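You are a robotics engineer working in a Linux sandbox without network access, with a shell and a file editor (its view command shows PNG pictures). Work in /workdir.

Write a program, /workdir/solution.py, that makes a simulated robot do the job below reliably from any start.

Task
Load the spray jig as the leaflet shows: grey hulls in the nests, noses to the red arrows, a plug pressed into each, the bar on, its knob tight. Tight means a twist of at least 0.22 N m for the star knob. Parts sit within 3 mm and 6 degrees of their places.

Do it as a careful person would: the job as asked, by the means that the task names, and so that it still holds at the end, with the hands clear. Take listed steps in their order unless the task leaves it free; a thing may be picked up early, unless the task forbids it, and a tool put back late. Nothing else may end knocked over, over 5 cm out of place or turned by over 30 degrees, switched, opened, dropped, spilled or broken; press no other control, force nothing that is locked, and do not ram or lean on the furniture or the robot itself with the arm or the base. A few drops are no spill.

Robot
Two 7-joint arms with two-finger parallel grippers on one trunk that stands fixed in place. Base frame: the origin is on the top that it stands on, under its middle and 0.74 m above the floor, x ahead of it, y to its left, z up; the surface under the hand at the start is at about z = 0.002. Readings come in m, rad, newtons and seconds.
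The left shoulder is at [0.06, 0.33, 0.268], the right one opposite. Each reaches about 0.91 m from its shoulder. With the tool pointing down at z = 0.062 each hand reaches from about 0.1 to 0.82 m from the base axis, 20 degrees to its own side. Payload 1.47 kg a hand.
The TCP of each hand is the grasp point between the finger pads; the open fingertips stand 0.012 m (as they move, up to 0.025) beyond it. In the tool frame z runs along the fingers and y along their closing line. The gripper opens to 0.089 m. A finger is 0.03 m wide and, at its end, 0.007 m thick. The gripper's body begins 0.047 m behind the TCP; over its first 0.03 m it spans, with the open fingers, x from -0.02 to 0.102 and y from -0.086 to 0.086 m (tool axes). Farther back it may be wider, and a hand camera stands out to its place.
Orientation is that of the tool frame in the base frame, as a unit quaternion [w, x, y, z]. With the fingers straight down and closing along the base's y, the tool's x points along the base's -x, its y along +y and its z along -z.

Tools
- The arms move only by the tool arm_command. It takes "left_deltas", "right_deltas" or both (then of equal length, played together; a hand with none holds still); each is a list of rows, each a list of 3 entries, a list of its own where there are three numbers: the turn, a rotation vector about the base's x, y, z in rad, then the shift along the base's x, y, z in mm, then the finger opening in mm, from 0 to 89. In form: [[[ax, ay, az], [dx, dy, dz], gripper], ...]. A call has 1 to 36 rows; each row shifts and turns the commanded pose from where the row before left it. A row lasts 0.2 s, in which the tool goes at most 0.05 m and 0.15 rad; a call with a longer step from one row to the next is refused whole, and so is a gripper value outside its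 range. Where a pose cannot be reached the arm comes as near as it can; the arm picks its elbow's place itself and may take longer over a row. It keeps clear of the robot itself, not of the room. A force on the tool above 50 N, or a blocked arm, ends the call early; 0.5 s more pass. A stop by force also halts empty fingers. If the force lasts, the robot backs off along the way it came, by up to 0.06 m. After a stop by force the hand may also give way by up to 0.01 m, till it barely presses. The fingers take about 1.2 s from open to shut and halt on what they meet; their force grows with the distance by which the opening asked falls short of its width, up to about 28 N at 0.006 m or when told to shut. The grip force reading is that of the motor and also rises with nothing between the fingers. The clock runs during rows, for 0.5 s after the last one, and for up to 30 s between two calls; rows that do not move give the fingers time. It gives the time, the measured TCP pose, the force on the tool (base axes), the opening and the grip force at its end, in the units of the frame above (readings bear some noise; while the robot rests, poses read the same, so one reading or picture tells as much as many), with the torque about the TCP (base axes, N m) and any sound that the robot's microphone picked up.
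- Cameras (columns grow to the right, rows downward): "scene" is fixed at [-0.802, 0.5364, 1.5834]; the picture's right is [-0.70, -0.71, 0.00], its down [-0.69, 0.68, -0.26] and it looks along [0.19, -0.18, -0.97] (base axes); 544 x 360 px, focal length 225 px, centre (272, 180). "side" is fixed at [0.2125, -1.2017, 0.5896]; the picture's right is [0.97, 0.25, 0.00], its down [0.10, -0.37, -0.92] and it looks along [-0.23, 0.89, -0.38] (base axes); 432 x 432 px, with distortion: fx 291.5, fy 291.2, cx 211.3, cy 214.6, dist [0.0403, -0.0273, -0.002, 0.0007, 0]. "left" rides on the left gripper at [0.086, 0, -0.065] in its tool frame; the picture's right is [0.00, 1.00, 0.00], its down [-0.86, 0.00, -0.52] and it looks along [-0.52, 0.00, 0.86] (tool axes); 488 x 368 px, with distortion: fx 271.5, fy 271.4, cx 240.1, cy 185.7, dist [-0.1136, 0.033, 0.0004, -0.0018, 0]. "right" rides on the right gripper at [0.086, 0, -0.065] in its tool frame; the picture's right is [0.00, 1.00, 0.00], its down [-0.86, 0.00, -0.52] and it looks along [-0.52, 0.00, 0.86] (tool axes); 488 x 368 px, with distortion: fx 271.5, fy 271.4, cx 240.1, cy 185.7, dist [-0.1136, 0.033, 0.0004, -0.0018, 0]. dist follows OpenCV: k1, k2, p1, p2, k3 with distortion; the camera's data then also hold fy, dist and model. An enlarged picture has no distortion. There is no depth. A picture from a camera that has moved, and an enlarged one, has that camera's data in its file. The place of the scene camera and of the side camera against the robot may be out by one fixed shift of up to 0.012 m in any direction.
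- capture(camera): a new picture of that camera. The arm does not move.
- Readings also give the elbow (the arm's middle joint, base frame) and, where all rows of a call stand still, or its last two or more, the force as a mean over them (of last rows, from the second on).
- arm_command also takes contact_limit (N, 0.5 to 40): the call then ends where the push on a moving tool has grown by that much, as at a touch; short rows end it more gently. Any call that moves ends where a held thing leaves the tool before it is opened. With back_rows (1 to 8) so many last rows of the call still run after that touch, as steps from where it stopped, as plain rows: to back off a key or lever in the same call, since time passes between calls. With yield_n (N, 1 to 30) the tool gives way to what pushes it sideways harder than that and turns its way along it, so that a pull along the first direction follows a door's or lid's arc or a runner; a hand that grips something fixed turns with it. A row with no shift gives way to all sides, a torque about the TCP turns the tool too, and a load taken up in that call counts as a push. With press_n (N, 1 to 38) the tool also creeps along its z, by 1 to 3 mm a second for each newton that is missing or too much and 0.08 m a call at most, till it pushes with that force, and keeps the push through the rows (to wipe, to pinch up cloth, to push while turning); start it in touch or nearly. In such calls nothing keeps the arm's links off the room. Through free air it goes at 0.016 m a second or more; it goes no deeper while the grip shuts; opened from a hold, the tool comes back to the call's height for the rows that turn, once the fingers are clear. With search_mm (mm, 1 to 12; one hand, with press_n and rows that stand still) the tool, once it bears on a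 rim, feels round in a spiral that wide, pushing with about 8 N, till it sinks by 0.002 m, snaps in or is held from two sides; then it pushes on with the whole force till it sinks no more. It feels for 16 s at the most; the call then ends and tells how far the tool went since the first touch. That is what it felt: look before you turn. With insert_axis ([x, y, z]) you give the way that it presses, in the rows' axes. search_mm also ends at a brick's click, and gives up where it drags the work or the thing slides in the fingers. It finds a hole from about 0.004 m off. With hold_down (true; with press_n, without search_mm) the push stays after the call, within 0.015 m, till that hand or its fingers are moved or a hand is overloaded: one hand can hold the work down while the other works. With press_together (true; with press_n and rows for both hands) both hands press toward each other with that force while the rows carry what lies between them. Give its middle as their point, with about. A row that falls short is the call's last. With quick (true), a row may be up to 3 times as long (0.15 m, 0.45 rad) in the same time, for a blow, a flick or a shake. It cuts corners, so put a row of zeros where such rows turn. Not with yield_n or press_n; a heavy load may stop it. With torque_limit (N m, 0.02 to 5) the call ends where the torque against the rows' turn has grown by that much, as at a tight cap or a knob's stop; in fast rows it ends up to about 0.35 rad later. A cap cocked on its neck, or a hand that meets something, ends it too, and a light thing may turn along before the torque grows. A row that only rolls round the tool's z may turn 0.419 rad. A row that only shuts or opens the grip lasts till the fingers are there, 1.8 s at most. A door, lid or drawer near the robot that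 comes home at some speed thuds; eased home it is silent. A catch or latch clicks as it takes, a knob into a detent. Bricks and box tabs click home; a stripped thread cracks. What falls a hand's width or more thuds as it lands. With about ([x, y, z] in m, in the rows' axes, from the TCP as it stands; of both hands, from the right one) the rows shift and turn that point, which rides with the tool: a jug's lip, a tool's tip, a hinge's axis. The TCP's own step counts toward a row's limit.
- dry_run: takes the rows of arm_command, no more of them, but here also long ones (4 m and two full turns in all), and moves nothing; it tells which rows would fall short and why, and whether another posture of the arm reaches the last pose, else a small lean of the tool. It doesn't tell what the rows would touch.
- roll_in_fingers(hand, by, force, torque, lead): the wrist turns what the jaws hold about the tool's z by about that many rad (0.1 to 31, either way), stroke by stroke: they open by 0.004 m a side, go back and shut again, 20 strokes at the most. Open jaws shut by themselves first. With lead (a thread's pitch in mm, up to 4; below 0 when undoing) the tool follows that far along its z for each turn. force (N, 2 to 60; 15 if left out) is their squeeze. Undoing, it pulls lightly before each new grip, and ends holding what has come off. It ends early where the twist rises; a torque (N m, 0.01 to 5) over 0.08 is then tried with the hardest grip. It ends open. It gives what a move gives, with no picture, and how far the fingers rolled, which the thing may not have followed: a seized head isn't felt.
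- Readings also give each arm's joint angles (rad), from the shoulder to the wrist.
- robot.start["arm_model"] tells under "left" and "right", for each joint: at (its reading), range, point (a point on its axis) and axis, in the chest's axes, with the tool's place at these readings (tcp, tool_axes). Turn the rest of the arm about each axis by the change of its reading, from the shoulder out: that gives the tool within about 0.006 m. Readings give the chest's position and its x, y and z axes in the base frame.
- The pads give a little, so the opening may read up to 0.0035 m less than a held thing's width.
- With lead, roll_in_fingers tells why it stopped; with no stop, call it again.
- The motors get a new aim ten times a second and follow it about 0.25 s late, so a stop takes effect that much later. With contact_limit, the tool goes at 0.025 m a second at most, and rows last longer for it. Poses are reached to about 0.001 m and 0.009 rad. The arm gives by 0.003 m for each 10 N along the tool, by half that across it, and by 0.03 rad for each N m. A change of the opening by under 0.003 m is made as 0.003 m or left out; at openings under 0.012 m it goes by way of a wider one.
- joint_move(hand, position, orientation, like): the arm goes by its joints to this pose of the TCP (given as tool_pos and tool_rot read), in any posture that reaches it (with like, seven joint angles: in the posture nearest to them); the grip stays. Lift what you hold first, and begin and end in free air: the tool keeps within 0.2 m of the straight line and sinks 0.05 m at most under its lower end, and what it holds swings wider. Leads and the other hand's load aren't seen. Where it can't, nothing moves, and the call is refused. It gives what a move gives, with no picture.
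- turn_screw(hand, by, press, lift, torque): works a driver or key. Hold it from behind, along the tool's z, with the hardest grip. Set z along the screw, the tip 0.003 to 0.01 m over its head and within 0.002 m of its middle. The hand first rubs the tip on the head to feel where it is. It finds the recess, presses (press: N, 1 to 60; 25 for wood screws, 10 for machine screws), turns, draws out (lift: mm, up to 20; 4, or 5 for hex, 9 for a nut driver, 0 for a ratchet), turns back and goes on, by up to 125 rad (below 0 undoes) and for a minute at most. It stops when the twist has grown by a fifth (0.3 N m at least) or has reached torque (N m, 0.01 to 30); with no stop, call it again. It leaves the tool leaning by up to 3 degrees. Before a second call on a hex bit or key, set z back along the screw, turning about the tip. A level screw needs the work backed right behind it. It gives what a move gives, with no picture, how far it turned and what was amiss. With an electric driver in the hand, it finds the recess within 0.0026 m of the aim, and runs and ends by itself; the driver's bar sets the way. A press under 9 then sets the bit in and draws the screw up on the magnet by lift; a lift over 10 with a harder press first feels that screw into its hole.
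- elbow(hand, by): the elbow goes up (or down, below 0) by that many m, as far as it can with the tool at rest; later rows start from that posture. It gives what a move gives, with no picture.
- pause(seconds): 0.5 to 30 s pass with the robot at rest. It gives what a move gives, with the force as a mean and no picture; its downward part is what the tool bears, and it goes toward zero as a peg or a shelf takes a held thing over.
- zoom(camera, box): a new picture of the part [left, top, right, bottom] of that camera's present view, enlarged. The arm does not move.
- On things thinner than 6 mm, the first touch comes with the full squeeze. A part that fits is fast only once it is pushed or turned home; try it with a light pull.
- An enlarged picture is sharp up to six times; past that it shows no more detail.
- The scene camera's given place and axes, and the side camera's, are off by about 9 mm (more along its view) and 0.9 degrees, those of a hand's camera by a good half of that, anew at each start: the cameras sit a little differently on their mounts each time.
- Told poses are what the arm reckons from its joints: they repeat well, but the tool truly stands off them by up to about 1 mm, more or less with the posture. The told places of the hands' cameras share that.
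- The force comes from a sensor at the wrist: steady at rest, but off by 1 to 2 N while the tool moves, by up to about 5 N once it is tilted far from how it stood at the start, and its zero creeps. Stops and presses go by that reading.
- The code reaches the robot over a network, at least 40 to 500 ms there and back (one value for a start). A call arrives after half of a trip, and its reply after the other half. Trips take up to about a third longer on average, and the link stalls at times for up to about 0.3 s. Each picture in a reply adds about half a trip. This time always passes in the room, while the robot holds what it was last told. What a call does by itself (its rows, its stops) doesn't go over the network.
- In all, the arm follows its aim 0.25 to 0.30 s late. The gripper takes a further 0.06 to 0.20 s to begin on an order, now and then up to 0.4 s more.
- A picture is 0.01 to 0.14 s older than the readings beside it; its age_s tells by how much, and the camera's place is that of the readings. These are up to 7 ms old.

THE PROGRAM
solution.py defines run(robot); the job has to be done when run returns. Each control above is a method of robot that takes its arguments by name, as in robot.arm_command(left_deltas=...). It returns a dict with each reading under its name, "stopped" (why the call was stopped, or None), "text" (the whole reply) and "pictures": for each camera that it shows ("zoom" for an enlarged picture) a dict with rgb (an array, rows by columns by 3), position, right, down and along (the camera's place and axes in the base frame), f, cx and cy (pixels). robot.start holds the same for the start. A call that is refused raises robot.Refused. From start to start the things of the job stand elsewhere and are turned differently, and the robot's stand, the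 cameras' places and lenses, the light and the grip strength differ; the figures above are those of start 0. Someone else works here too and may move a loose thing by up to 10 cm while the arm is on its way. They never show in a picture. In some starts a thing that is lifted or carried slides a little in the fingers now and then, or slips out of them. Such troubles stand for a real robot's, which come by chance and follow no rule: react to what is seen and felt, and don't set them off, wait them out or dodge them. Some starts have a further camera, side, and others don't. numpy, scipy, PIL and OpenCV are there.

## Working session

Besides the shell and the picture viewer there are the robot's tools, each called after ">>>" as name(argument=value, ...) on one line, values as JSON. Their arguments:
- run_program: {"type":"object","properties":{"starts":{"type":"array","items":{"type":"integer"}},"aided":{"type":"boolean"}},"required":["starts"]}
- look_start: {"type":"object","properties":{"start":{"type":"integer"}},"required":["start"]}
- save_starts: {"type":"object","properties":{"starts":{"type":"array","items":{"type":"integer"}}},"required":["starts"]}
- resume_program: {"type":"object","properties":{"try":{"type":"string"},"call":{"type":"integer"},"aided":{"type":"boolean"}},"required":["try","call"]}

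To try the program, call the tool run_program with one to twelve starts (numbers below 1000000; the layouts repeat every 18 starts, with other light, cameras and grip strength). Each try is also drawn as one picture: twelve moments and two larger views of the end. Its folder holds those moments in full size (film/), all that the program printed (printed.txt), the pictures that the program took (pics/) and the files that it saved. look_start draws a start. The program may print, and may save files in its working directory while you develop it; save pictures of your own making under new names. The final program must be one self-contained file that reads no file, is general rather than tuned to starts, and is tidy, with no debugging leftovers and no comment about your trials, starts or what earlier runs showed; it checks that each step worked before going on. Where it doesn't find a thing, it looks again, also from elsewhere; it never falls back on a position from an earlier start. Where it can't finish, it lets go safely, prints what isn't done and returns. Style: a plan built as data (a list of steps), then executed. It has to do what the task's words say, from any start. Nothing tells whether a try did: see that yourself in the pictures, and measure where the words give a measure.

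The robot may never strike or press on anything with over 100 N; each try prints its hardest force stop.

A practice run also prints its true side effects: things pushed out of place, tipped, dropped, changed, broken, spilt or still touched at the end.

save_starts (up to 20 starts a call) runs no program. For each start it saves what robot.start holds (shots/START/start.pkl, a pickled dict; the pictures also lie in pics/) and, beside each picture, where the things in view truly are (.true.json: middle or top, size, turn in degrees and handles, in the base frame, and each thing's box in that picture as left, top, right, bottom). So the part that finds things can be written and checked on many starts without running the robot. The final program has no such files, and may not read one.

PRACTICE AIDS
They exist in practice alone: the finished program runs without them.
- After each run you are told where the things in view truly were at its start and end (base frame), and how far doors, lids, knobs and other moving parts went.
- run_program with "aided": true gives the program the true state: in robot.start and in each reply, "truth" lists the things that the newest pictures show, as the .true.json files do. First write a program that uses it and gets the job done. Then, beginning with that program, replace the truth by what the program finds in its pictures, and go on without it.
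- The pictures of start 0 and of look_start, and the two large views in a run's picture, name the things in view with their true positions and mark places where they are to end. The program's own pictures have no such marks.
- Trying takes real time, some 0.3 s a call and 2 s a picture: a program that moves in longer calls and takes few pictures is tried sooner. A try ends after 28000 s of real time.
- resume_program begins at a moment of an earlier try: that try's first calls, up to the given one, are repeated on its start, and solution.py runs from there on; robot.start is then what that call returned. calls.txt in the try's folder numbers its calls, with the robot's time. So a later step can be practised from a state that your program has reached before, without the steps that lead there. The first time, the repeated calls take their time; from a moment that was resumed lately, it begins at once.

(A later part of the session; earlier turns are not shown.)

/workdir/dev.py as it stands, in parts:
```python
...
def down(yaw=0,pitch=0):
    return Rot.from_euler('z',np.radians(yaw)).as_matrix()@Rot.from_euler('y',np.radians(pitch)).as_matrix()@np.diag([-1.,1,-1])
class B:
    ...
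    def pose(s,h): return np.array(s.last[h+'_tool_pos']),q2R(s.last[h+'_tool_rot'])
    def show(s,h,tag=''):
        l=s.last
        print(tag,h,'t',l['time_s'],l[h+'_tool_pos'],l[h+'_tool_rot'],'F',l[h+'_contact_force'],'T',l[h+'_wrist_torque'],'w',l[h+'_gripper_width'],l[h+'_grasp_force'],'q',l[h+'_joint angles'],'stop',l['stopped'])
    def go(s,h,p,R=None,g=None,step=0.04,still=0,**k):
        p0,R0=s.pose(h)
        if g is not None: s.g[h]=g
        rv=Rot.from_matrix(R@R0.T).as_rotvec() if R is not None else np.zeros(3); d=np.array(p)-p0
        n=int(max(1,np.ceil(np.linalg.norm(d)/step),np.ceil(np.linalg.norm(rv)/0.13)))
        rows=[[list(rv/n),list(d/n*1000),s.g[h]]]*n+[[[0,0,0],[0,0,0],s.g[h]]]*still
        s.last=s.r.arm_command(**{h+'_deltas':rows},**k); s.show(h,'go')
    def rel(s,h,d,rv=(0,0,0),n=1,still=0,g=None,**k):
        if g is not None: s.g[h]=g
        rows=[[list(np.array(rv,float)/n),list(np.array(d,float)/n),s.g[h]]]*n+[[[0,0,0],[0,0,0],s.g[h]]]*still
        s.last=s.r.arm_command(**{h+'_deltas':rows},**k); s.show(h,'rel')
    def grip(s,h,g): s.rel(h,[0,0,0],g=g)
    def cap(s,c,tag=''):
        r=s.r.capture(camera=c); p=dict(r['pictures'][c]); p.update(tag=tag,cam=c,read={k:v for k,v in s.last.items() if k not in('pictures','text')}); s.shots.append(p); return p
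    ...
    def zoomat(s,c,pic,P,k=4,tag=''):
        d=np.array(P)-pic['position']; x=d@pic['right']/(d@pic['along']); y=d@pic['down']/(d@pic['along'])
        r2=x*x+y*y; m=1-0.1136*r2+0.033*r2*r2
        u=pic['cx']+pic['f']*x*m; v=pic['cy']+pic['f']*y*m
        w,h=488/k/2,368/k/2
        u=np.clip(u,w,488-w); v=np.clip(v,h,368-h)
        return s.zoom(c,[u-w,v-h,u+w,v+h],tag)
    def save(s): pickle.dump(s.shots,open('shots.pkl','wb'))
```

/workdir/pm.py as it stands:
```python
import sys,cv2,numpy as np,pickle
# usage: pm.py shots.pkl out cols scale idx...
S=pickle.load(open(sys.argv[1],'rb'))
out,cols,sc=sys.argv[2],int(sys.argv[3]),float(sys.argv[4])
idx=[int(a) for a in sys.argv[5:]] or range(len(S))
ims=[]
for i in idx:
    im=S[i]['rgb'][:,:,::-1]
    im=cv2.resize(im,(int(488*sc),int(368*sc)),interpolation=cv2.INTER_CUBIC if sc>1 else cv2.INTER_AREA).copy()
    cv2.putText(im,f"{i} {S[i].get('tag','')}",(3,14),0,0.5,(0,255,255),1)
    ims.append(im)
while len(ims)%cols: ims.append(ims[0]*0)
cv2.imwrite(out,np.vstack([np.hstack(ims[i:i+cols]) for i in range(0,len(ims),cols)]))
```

View /workdir/a.png

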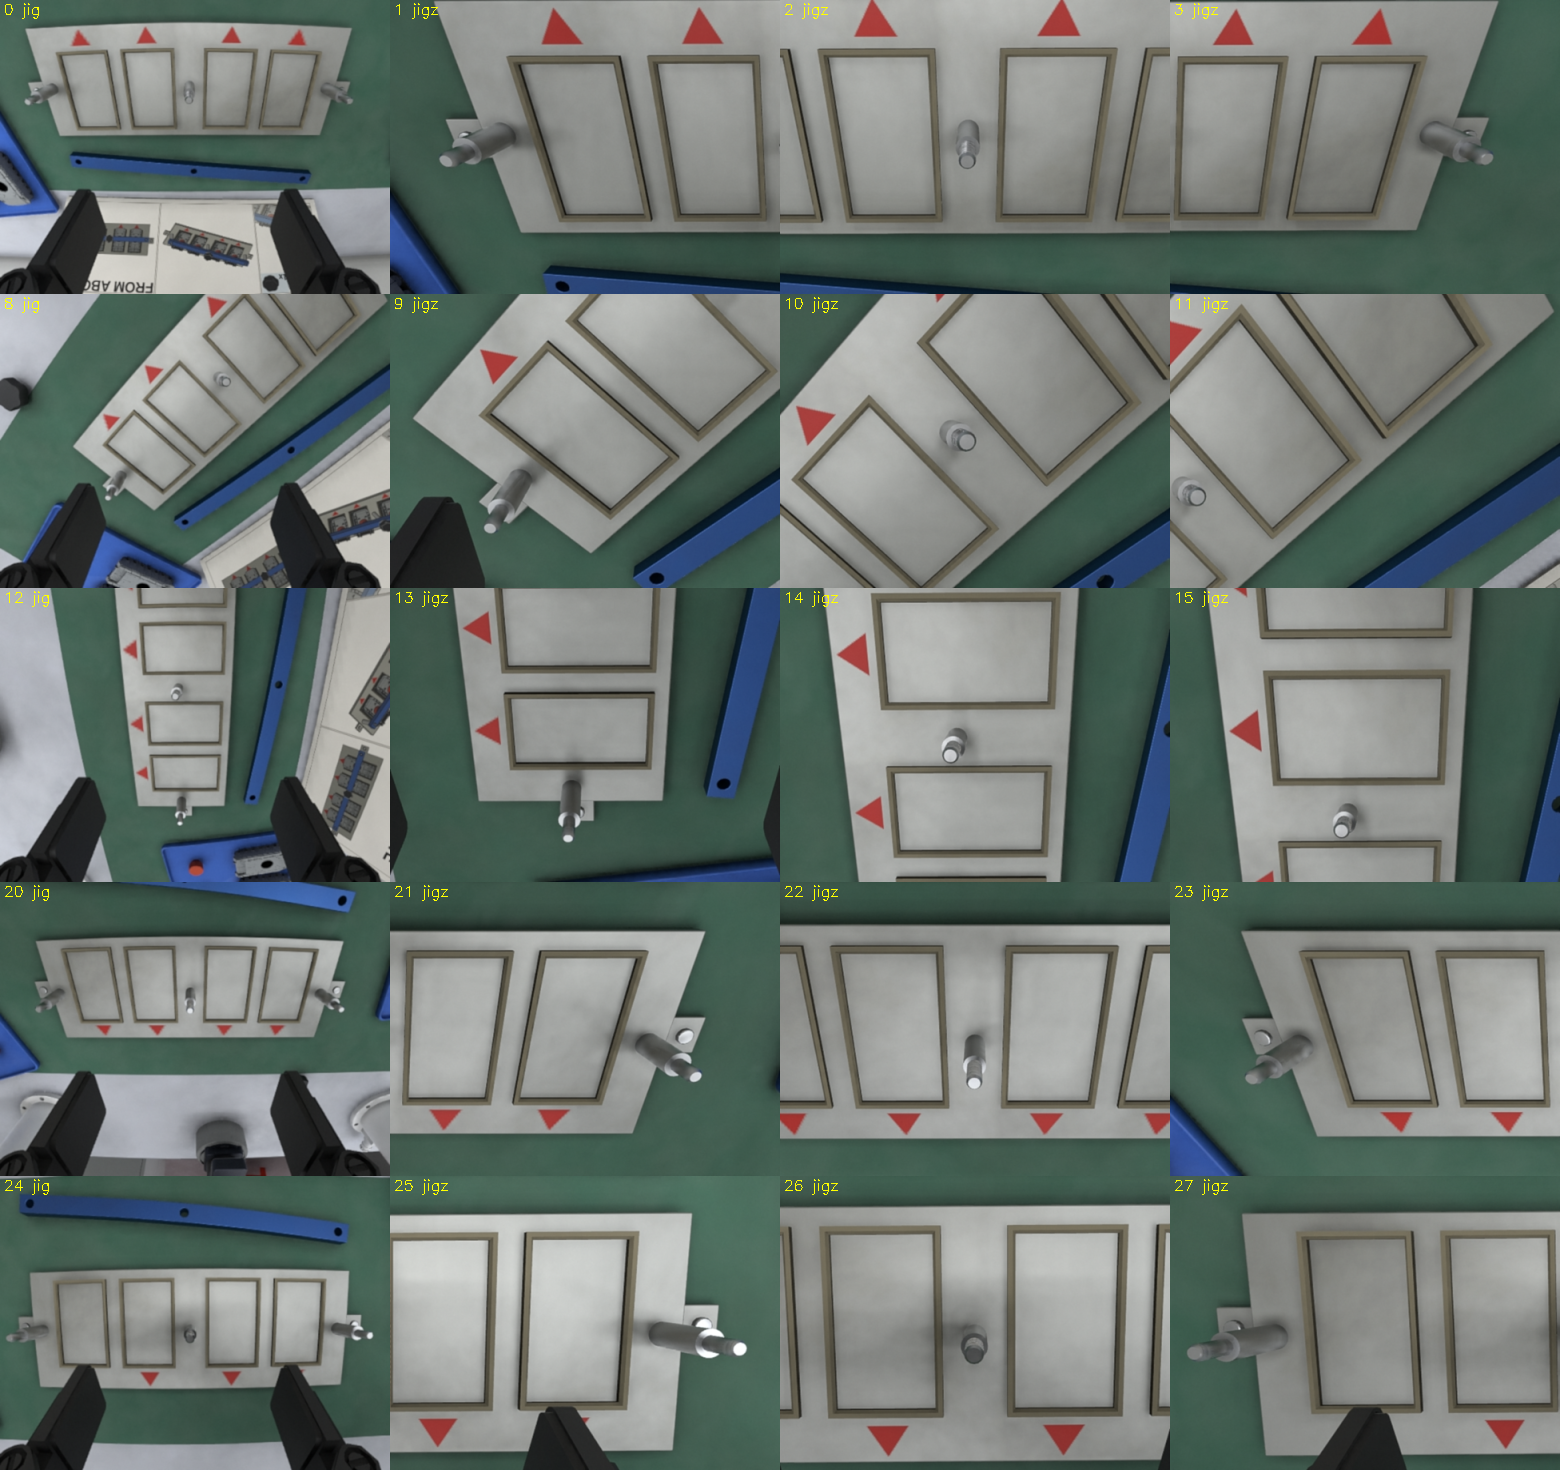

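```bash
cd /workdir; cat > geo.py <<'E'
import numpy as np, cv2, pickle
from scipy.spatial.transform import Rotation as Rot
from scipy.optimize import least_squares
np.set_printoptions(precision=4,suppress=True,linewidth=170)
class Cam:
    def __init__(s,p,d=np.zeros(6)):
        R=np.array([p['right'],p['down'],p['along']]).T
        u,_,vt=np.linalg.svd(R); R=u@vt
        s.R=R@Rot.from_rotvec(d[:3]).as_matrix(); s.p=np.array(p['position'])+R@d[3:6]
        s.K=np.array([[p['f'],0,p['cx']],[0,p.get('fy',p['f']),p['cy']],[0,0,1.]]); s.dist=np.array(p.get('dist',np.zeros(5)),float); s.rgb=p['rgb']
        s.off=d[6] if len(d)>6 else 0.
    def proj(s,P):
        P=np.asarray(P,float); c=(P-s.p)@s.R; x=c[...,0]/c[...,2]; y=c[...,1]/c[...,2]
        k1,k2,p1,p2,k3=s.dist; r2=x*x+y*y; m=1+r2*(k1+r2*(k2+r2*k3))
        xd=x*m+2*p1*x*y+p2*(r2+2*x*x); yd=y*m+p1*(r2+2*y*y)+2*p2*x*y
        return np.stack([s.K[0,0]*xd+s.K[0,2]+s.off,s.K[1,1]*yd+s.K[1,2]+s.off],-1)
    def ray(s,uv):
        n=cv2.undistortPointsIter(np.asarray(uv,float).reshape(-1,1,2)-s.off,s.K,s.dist,None,None,(3,30,1e-9)).reshape(-1,2)
        return np.c_[n,np.ones(len(n))]@s.R.T
    def onz(s,uv,z):
        r=s.ray(uv); return s.p+r*((z-s.p[2])/r[:,2:])
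    def ortho(s,c,ex,ey,w,h,res):
        a,b=np.meshgrid((np.arange(w)-(w-1)/2)*res,(np.arange(h)-(h-1)/2)*res)
        P=np.array(c)+a[...,None]*np.array(ex)+b[...,None]*np.array(ey)
        uv=s.proj(P).astype(np.float32)
        return cv2.remap(s.rgb,uv[...,0],uv[...,1],cv2.INTER_CUBIC)
E
cat > t_ba.py <<'E'
from geo import *
S=pickle.load(open('runs/003_start0/shots.pkl','rb'))
obs=[]
for i,p in enumerate(S):
    c=Cam(p); im=p['rgb'].astype(float)
    red=im[...,0]-(im[...,1]+im[...,2])/2
    n,lab,st,ce=cv2.connectedComponentsWithStats((red>45).astype(np.uint8))
    for k in range(1,n):
        x,y,w,h,a=st[k]
        if a<30 or x<3 or y<3 or x+w>im.shape[1]-3 or y+h>im.shape[0]-3: continue
        m=cv2.dilate((lab==k).astype(np.uint8),np.ones((5,5)))>0
        if im[m].sum(-1).min()<120: continue
        v,u=np.nonzero(m); wt=np.clip(red[m]-10,0,None)
        P=c.onz(np.c_[u,v],0.01); ww=wt*np.linalg.norm(P-c.p,axis=1)**3
        Pm=(P*ww[:,None]).sum(0)/ww.sum()
        if abs(Pm[0]-0.255)>0.03 or abs(Pm[1]-0.06)>0.16: continue
        obs.append((i,int(np.argmin(abs(Pm[1]-0.06-np.array([-.12,-.047,.047,.12])))),c.proj(Pm),Pm))
print(len(obs))
def res(x,sel):
    d=x[:7].copy(); P=x[7:].reshape(4,3)
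    return np.concatenate([(Cam(S[i],d).onz(uv,P[k,2])[0]-P[k])[:2]*1000 for i,k,uv,_ in sel])
for name,sel in(('all',obs),('raw',[o for o in obs if S[o[0]]['tag']=='jig']),('zoom',[o for o in obs if S[o[0]]['tag']!='jig'])):
    x0=np.r_[np.zeros(7),np.array([np.mean([o[3] for o in obs if o[1]==k],0) for k in range(4)]).ravel()]
    r=least_squares(lambda x:np.r_[res(x,sel),x[6]*(0.01 if name=='all' else 100)],x0,x_scale=1e-3)
    print(name,r.x[:7],r.x[7:].reshape(4,3),np.sqrt(np.mean(r.fun**2)))
    if name=='all':
        np.save('d0.npy',r.x[:7]); e=r.fun[:-1].reshape(-1,2)
        for v in range(9):
            for t in ('jig','jigz'):
                ee=np.array([x for x,o in zip(e,sel) if o[0]//4==v and S[o[0]]['tag']==t]); print(v,t,len(ee),ee.mean(0),ee.std(0))
E
python3 t_ba.py
```

```text
76
all [-0.0014 -0.0018  0.0025  0.0023  0.0029  0.0017 -0.3799] [[ 0.2623 -0.0622  0.0101]
 [ 0.2621  0.0119  0.0099]
 [ 0.262   0.1042  0.0097]
 [ 0.2621  0.1784  0.0096]] 0.10471823060369959
0 jig 4 [0.1473 0.0433] [0.0338 0.0479]
0 jigz 4 [0.1003 0.0652] [0.0493 0.0643]
1 jig 4 [-0.0259 -0.1112] [0.0403 0.0413]
1 jigz 6 [-0.0452 -0.0469] [0.0458 0.0341]
2 jig 3 [-0.0925  0.1014] [0.0148 0.132 ]
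2 jigz 2 [-0.154   0.0135] [0.0317 0.1351]
3 jig 3 [-0.1796 -0.0914] [0.035  0.0121]
3 jigz 5 [-0.0602 -0.041 ] [0.0417 0.0715]
4 jig 4 [-0.0597 -0.0843] [0.0629 0.0732]
4 jigz 5 [ 0.0309 -0.006 ] [0.0849 0.0693]
5 jig 4 [0.1304 0.0049] [0.0313 0.133 ]
5 jigz 6 [ 0.1411 -0.0716] [0.0248 0.0731]
6 jig 2 [-0.0748  0.0778] [0.0092 0.0405]
6 jigz 4 [0.0286 0.0127] [0.0243 0.0388]
7 jig 4 [ 0.0591 -0.0127] [0.0715 0.0382]
7 jigz 6 [ 0.0465 -0.0661] [0.0381 0.034 ]
8 jig 4 [-0.0603  0.1997] [0.0526 0.0716]
8 jigz 6 [-0.1189  0.1099] [0.0271 0.0538]
raw [-0.0026 -0.0008  0.0027  0.0025  0.0029  0.0018 -0.    ] [[ 0.2624 -0.062   0.0103]
 [ 0.2622  0.012   0.0101]
 [ 0.2621  0.1042  0.0099]
 [ 0.2622  0.1783  0.0098]] 0.11441566861683007
zoom [-0.0018 -0.0016  0.0024  0.0025  0.003   0.0016 -0.    ] [[ 0.2623 -0.0623  0.0099]
 [ 0.2621  0.0118  0.0098]
 [ 0.262   0.1042  0.0096]
 [ 0.262   0.1785  0.0095]] 0.08975944890641514
```

```bash
cd /workdir; cat > t_or.py <<'E'
from geo import *
S=pickle.load(open('runs/003_start0/shots.pkl','rb')); d=np.load('d0.npy'); d[6]=-0.5
def grid(im,c,res,step=0.01):
    im=im.copy(); h,w=im.shape[:2]
    for k in range(-30,30):
        u=int(round((w-1)/2+(k*step-c[0])/res)); v=int(round((h-1)/2+(k*step-c[1])/res))
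        cv2.line(im,(u,0),(u,8),(255,255,0),1); cv2.putText(im,str(int(k*step*1000)),(u-10,20),0,0.35,(255,255,0),1)
        cv2.line(im,(0,v),(8,v),(255,255,0),1); cv2.putText(im,str(int(k*step*1000)),(10,v+4),0,0.35,(255,255,0),1)
    return im
ims=[]
for i,z in((6,0.010),(7,0.010),(26,0.010),(25,0.010)):
    cy=0.0 if i in(6,26) else 0.12
    im=Cam(S[i],d).ortho([0.33,0.0581+cy,z],[0,1,0],[1,0,0],760,760,0.00023)
    ims.append(grid(im,(cy,0),0.00023))
cv2.imwrite('a.png',np.vstack([np.hstack(ims[:2]),np.hstack(ims[2:])])[:,:,::-1])
E
python3 t_or.py
```

```text
(no output)
```

View /workdir/a.png

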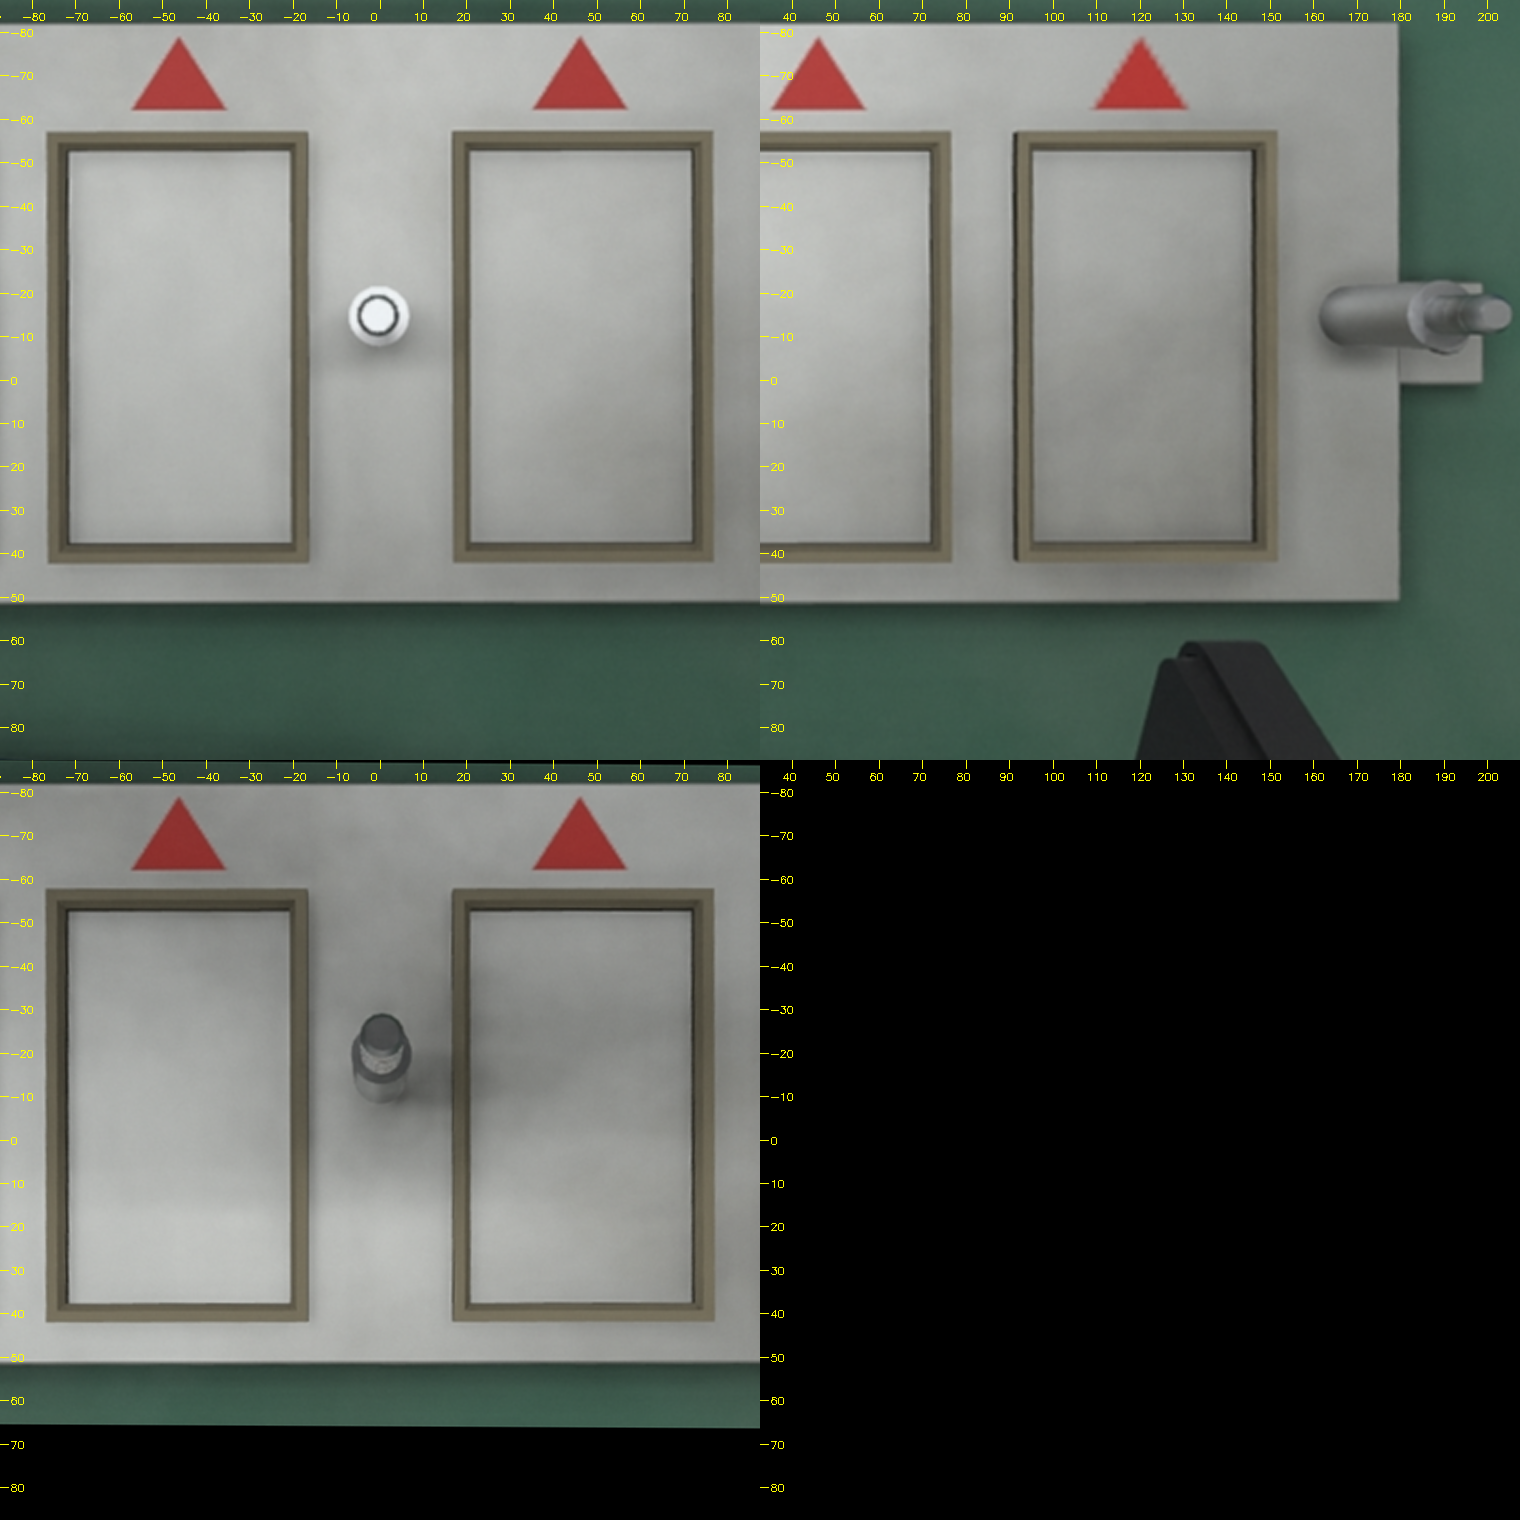

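```bash
cd /workdir; cat > solution.py <<'E'
exec(open('/workdir/dev.py').read())
def run(robot):
    b=B(robot)
    b.go('left',[0.3,0.45,0.3],down())
    try:
        b.go('right',[0.33,-0.1,0.25],down(-90))
        b.go('right',[0.33,-0.12,0.12],down(-270+360,-0) if 0 else down(-90,0))
        b.go('right',[0.33,0.0,0.14],down(-90,-25),still=3)
        pic=b.cap('right','post'); b.zoomat('right',pic,[0.315,-0.111,0.04],4,'post')
        b.go('right',[0.33,0.0,0.2],down(-180,0))
        b.go('right',[0.37,0.0,0.12],down(-180,-25),still=3)
        pic=b.cap('right','post'); b.zoomat('right',pic,[0.315,-0.111,0.04],3,'post');  b.zoomat('right',pic,[0.315,0.058,0.04],3,'stud')
        b.go('right',[0.35,-0.1,0.2],down(-180,0))
        b.go('right',[0.42,-0.318,0.15],down(-174,28),still=3)
        pic=b.cap('right','hull'); b.zoomat('right',pic,[0.468,-0.318,0.02],2.2,'hull'); b.zoomat('right',pic,[0.456,-0.237,0.02],2.2,'hull'); b.zoomat('right',pic,[0.349,-0.335,0.02],4,'plug')
        b.go('right',[0.468,-0.318,0.1],down(-174,0),g=66,still=3)
        pic=b.cap('right','hull')
        b.go('right',[0.468,-0.318,0.028],down(-174,0),still=3,contact_limit=5)
        pic=b.cap('right','hull')
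        b.grip('right',0); b.rel('right',[0,0,0],still=2)
        pic=b.cap('right','hull')
        b.go('right',[0.468,-0.318,0.15],down(-174,0),still=3)
        pic=b.cap('right','inhand')
        b.go('right',[0.35,0.0,0.25],down(-180,0),still=3)
        for yaw in (-90,270):
            print(robot.dry_run(left_deltas=[[[0,0,np.radians(yaw)],[0,0,0],89],[[-1.0,0,0],[50,-250,-50],89]])['text'])
        b.last=robot.joint_move(hand='left',position=[0.35,0.17,0.28],orientation=list(Rot.from_matrix(down(-90,-59)).as_quat()[[3,0,1,2]])); b.show('left')
        pic=b.cap('left','side'); b.zoomat('left',pic,[0.35,0,0.25],2.5,'side')
        b.go('right',[0.35,0.0,0.25],down(-90,0),still=3)
        pic=b.cap('left','side'); b.zoomat('left',pic,[0.35,0,0.25],2.5,'side')
        b.go('right',[0.35,0.0,0.25],down(-90,0)@Rot.from_euler('y',-0.9).as_matrix(),still=3)
        pic=b.cap('left','side'); b.zoomat('left',pic,[0.35,0,0.25],2.5,'side')
    finally:
        b.save()
E
```

```text
(no output)
```

>>> run_program(starts=[0])

```text
start 0: the program ran to its end; ended at 54 s after 38 calls; force stops 0; side effects: jig hull is still touched; picture: runs/004_start0/film.png
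truly, at the start (base frame, m): primed hull middle [0.313, 0.486, 0.017], turned -70.0 degrees; primed hull middle [0.338, 0.408, 0.017], turned -75.0 degrees; primed hull middle [0.456, -0.237, 0.017], turned 100.0 degrees; primed hull middle [0.468, -0.318, 0.017], turned -84.0 degrees; clamp bar middle [0.438, 0.065, 0.008], turned -96.0 degrees; masking plug middle [0.224, 0.372, 0.015], turned -72.0 degrees; masking plug middle [0.338, -0.254, 0.015], turned -82.0 degrees; masking plug middle [0.349, -0.335, 0.015], turned -82.0 degrees; star knob middle [0.158, -0.115, 0.011], turned 157.0 degrees; blue kitting tray middle [0.283, 0.434, 0.007], turned -72.0 degrees; leaflet middle [0.599, 0.06, 0.133], turned -91.0 degrees
truly, at the end (base frame, m): primed hull middle [0.313, 0.486, 0.017], turned -70.0 degrees; primed hull middle [0.338, 0.408, 0.017], turned -75.0 degrees; primed hull middle [0.456, -0.236, 0.017], turned 100.0 degrees; primed hull middle [0.349, -0.009, 0.242], turned 0.0 degrees; clamp bar middle [0.438, 0.065, 0.008], turned -96.0 degrees; masking plug middle [0.337, -0.253, 0.015], turned -82.0 degrees; masking plug middle [0.349, -0.335, 0.015], turned -82.0 degrees; star knob middle [0.158, -0.115, 0.011], turned 157.0 degrees; leaflet middle [0.599, 0.06, 0.133], turned -91.0 degrees; blue kitting tray middle [0.418, -0.283, 0.007], turned -82.0 degrees; blue kitting tray middle [0.283, 0.434, 0.007], turned -72.0 degrees
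0.0 q [0.496, -0.124, 0.379, 2.251, 0.056, 1.004, 0.84] stop None
go right t 14.9 [0.3704, -0.0001, 0.1204] [-0.001, 0.977, 0.001, -0.215] F [0.1, 0.3, 0.1] T [-0.05, 0.01, 0.02] w 0.0889 0.1 q [0.407, 0.344, 0.305, 1.93, 0.19, 1.223, 0.614] stop None
go right t 18.2 [0.3506, -0.0991, 0.2016] [0.001, 1.0, 0.0, -0.001] F [0.1, 0.0, 0.1] T [0.01, 0.01, 0.0] w 0.0889 0.1 q [0.377, -0.311, 0.276, 2.424, 0.098, 1.023, 0.59] stop None
go right t 20.8 [0.4193, -0.3184, 0.1496] [-0.009, 0.969, 0.047, 0.242] F [-0.8, -0.2, 0.1] T [0.02, -0.09, 0.01] w 0.0889 0.0 q [0.133, -0.524, -0.155, 2.976, -0.134, 0.197, 0.007] stop None
go right t 25.1 [0.4682, -0.3182, 0.0997] [-0.003, 0.999, 0.053, 0.001] F [0.0, -0.7, -0.1] T [0.1, 0.01, 0.0] w 0.0659 0.1 q [0.243, 0.005, -0.216, 2.445, 0.01, 0.691, -0.087] stop None
go right t 29.6 [0.4672, -0.3187, 0.0278] [-0.003, 0.999, 0.053, 0.001] F [0.2, 0.0, 0.1] T [-0.01, 0.03, 0.0] w 0.0659 0.1 q [0.229, 0.197, -0.192, 2.48, 0.094, 0.469, -0.152] stop None
rel right t 32.0 [0.4679, -0.3187, 0.0287] [0.0, 0.999, 0.053, -0.002] F [-0.7, -0.7, 3.6] T [0.04, 0.05, 0.0] w 0.0499 27.3 q [0.232, 0.197, -0.195, 2.475, 0.084, 0.476, -0.141] stop None
rel right t 33.4 [0.4679, -0.3186, 0.0287] [0.0, 0.999, 0.053, -0.002] F [-0.6, -0.4, 3.0] T [0.0, 0.05, 0.0] w 0.0499 26.8 q [0.232, 0.197, -0.195, 2.475, 0.084, 0.476, -0.141] stop None
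go right t 35.9 [0.4672, -0.3181, 0.1488] [0.0, 0.999, 0.053, 0.001] F [0.4, 0.1, -0.5] T [-0.01, 0.07, 0.0] w 0.0499 26.8 q [0.237, -0.101, -0.206, 2.395, -0.028, 0.845, -0.056] stop None
go right t 39.4 [0.3509, 0.0003, 0.2497] [0.001, 1.0, 0.001, 0.001] F [0.1, -0.3, -0.6] T [0.04, 0.01, -0.01] w 0.0499 27.2 q [0.538, -0.117, 0.298, 2.101, 0.035, 1.152, 0.819] stop None
left hand would fall short: row 1, 2 (row 1: the arm would meet the robot's body; short by 0.0 m and 0.367 rad; another posture of the arm reaches the last pose)
every row is in reach
 left t 45.1 [0.3502, 0.1699, 0.2802] [0.348, 0.614, 0.617, -0.349] F [-0.1, 0.4, 0.3] T [0.01, -0.06, 0.04] w 0.0889 0.0 q [-0.318, -0.555, 0.145, 2.641, 1.08, 1.491, 1.014] stop None
go right t 49.7 [0.3498, -0.0002, 0.2493] [0.0, 0.708, 0.706, 0.001] F [0.4, -0.1, -0.5] T [0.01, 0.05, 0.01] w 0.0499 27.4 q [0.611, -0.119, 0.229, 2.107, 0.03, 1.148, -0.744] stop None
go right t 53.3 [0.3495, -0.0001, 0.2501] [0.306, 0.638, 0.637, -0.308] F [-1.0, 0.4, -1.8] T [-0.14, -0.1, 0.11] w 0.0499 27.6 q [0.915, 0.548, 0.243, 1.354, -0.492, 2.082, -0.443] stop None
```

```bash
cd /workdir; python3 pm.py runs/004_start0/shots.pkl a.png 4 0.85
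```

```text
(no output)
```

View /workdir/a.png

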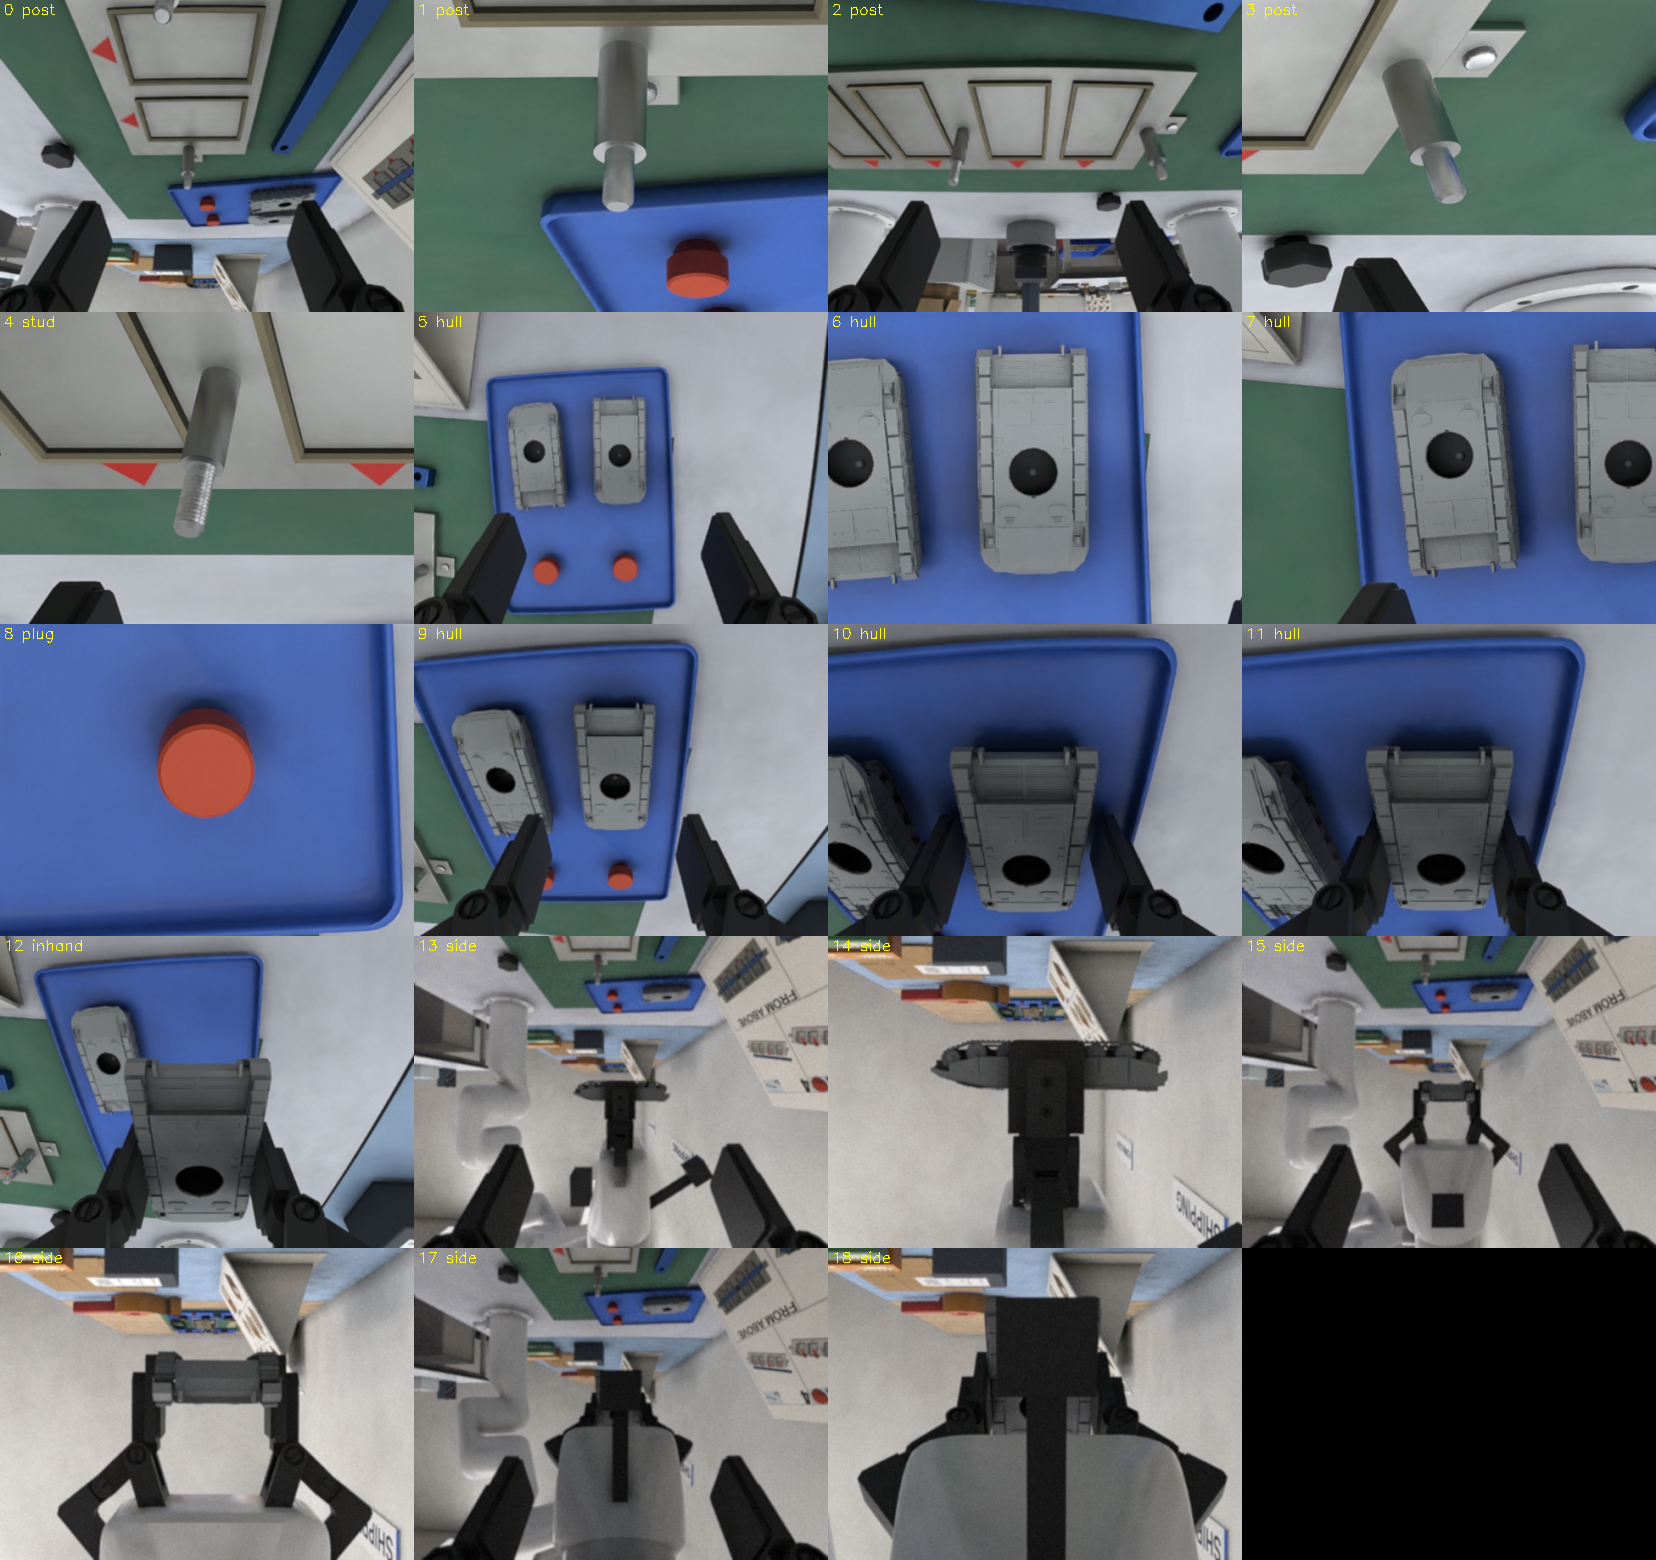

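```bash
cd /workdir; cat >> geo.py <<'E'
def grid(im,c,res,step=0.01,sg=(1,1)):
    im=im.copy(); h,w=im.shape[:2]
    for k in range(-60,60):
        u=int(round((w-1)/2+sg[0]*(k*step-c[0])/res)); v=int(round((h-1)/2+sg[1]*(k*step-c[1])/res))
        cv2.line(im,(u,0),(u,8),(255,255,0),1); cv2.putText(im,str(int(round(k*step*1000))),(u-10,20),0,0.35,(255,255,0),1)
        cv2.line(im,(0,v),(8,v),(255,255,0),1); cv2.putText(im,str(int(round(k*step*1000))),(10,v+4),0,0.35,(255,255,0),1)
        for j in range(-60,60):
            v2=int(round((h-1)/2+sg[1]*(j*step-c[1])/res))
            if 0<=u<w and 0<=v2<h: im[v2,u]=(255,255,0)
    return im
def side(cam,P,w,h,res,step=0.005,gain=1):
    v=np.array(P)-cam.p; e=np.cross(v,[0,0,1]); e/=np.linalg.norm(e)
    print('elev',np.degrees(np.arctan2(-v[2],np.hypot(*v[:2]))))
    return grid(np.clip(cam.ortho(P,e,[0,0,-1],w,h,res)*float(gain),0,255).astype(np.uint8),(0,P[2]),res,step,(1,-1))
E
cat > t_or.py <<'E'
from geo import *
S=pickle.load(open('runs/004_start0/shots.pkl','rb')); d=np.load('d0.npy'); d[6]=-0.5
r=0.00014
a=[side(Cam(S[1],d),[0.3152,0.0581-0.169,0.04],300,640,r),side(Cam(S[4],d),[0.3152,0.0581,0.04],300,640,r),side(Cam(S[1],d),[0.338,-0.254,0.02],300,640,r)]
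a.append(grid(Cam(S[6],d).ortho([0.468,-0.318,0.028],[np.cos(np.radians(96)),np.sin(np.radians(96)),0],[np.cos(np.radians(6)),np.sin(np.radians(6)),0],600,640,0.0002),(0,0),0.0002))
z=np.r_[np.zeros(6),-.5]
b=[side(Cam(S[14],z),[0.35,0,0.26],750,640,0.0002,0.01,2),side(Cam(S[16],z),[0.35,0,0.26],750,640,0.0002,0.01,2)]
cv2.imwrite('a.png',np.vstack([np.hstack(a),np.hstack(b)])[:,:,::-1])
E
python3 t_or.py
```

```text
elev 30.157161271172185
elev 31.781012413863635
elev 22.025584084737037
elev -4.543452354481726
elev -4.522303642159048
```

View /workdir/a.png

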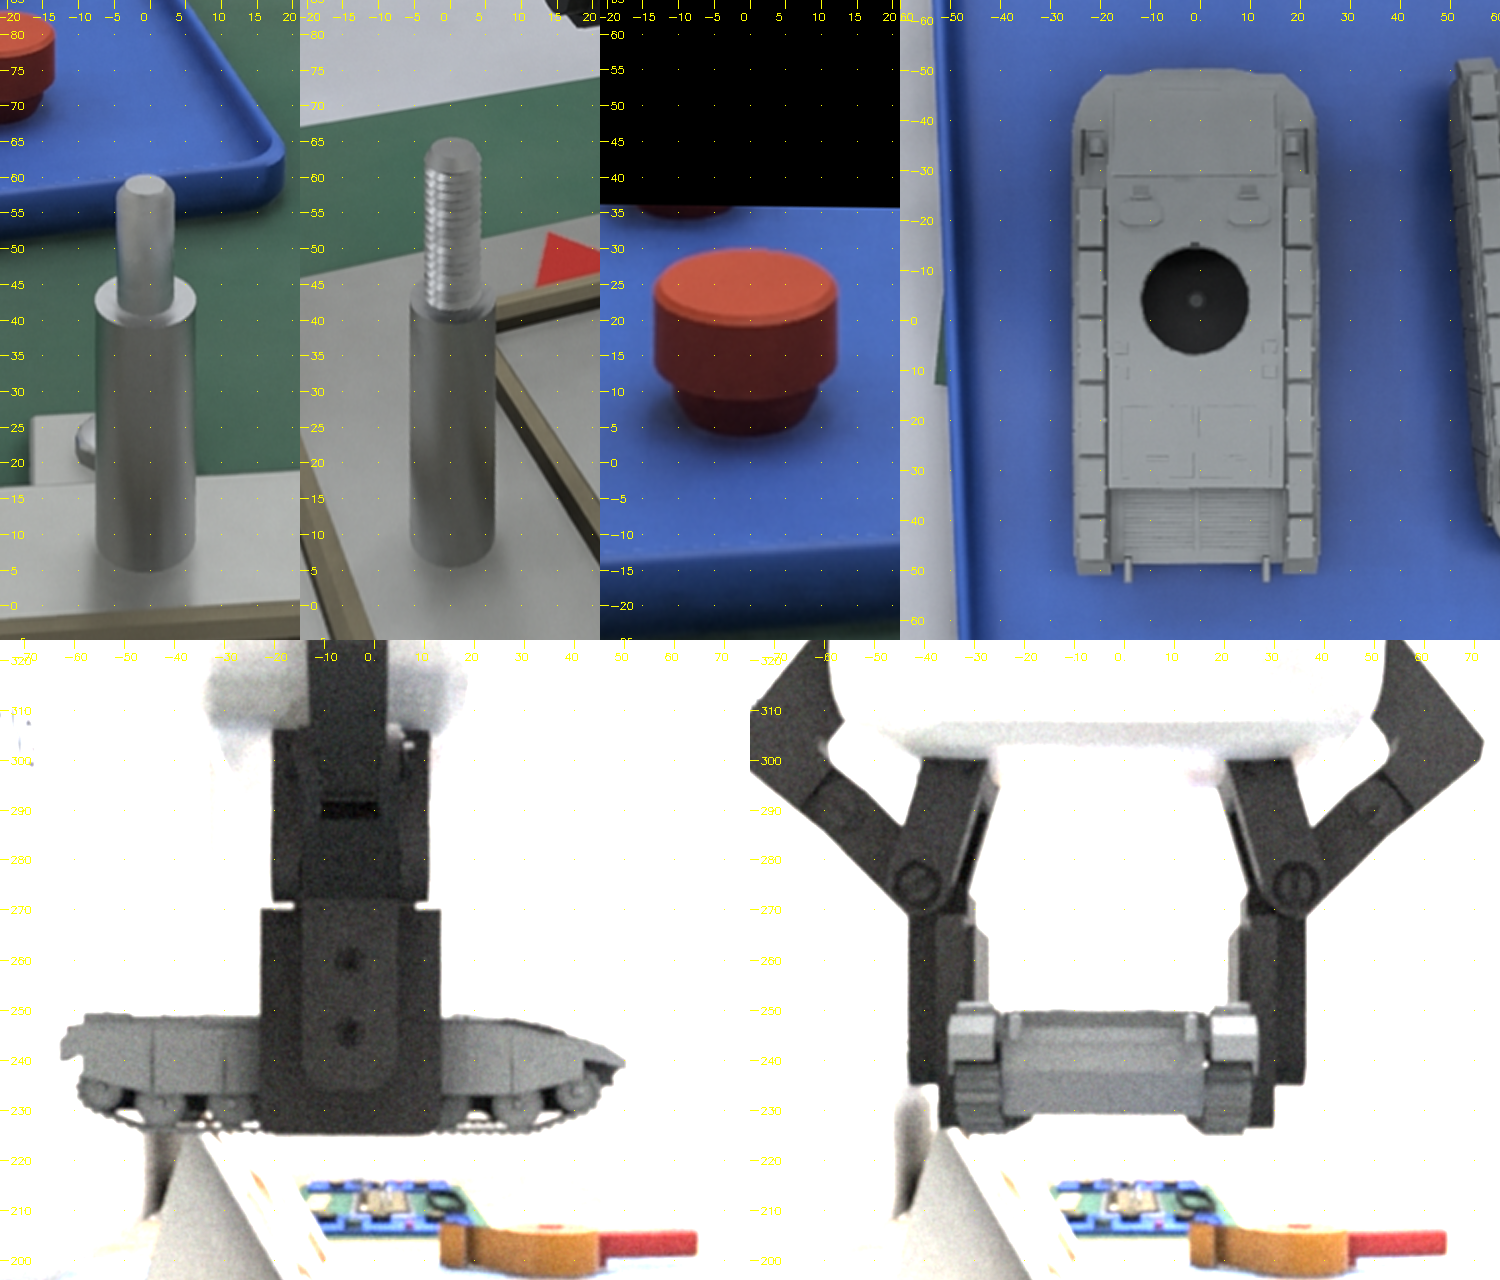

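```bash
cd /workdir; cat > solution.py <<'E'
exec(open('/workdir/dev.py').read())
def run(robot):
    b=B(robot); b.show=lambda *a:None
    b.go('left',[0.3,0.45,0.3],down())
    b.go('right',[0.33,-0.1,0.25],down(-90))
    b.go('right',[0.33,0.0,0.15],down(-180),still=4)
    Rm=np.array([[0,-0.8562,-0.5166],[1,0,0],[0,-0.5166,0.8562]])
    def fine():
        p=robot.capture(camera='right')['pictures']['right']
        return np.array([p['right'],p['down'],p['along']]).T
    p0=b.pose('right')[0]; R0=fine(); print(p0,R0)
    rng=np.random.default_rng(0); c=np.zeros(3); a=0
    for n,still,kw in ((1,0,{}),(1,1,{}),(1,3,{}),(4,3,{}),(10,3,{}),(30,3,{}),(3,3,dict(contact_limit=10))):
        for k in range(4):
            d=rng.uniform(-3,3,3); d[2]=20*(-1)**k; da=rng.uniform(-0.01,0.01)
            b.rel('right',d,[0,0,da],n=n,still=still,**kw); c+=d; a+=da
            e=(b.pose('right')[0]-p0)*1000-c
            R=fine(); er=Rot.from_matrix(R@R0.T).as_rotvec()-[0,0,a]
            print(n,still,kw,e.round(2),(er*1000).round(1),b.last['time_s'])
    for k in range(6):
        d=rng.uniform(-1,1,3)*[1,1,0]; da=rng.uniform(-0.006,0.006)
        rows=[[[0,0,da],list(d+[0,0,4]),89],[[0,0,0],[0,0,-4],89]]+[[[0,0,0],[0,0,0],89]]*2
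        b.last=robot.arm_command(right_deltas=rows); c+=d; a+=da
        e=(b.pose('right')[0]-p0)*1000-c
        R=fine(); er=Rot.from_matrix(R@R0.T).as_rotvec()-[0,0,a]
        print('hop',e.round(2),(er*1000).round(1))
E
```

```text
(no output)
```

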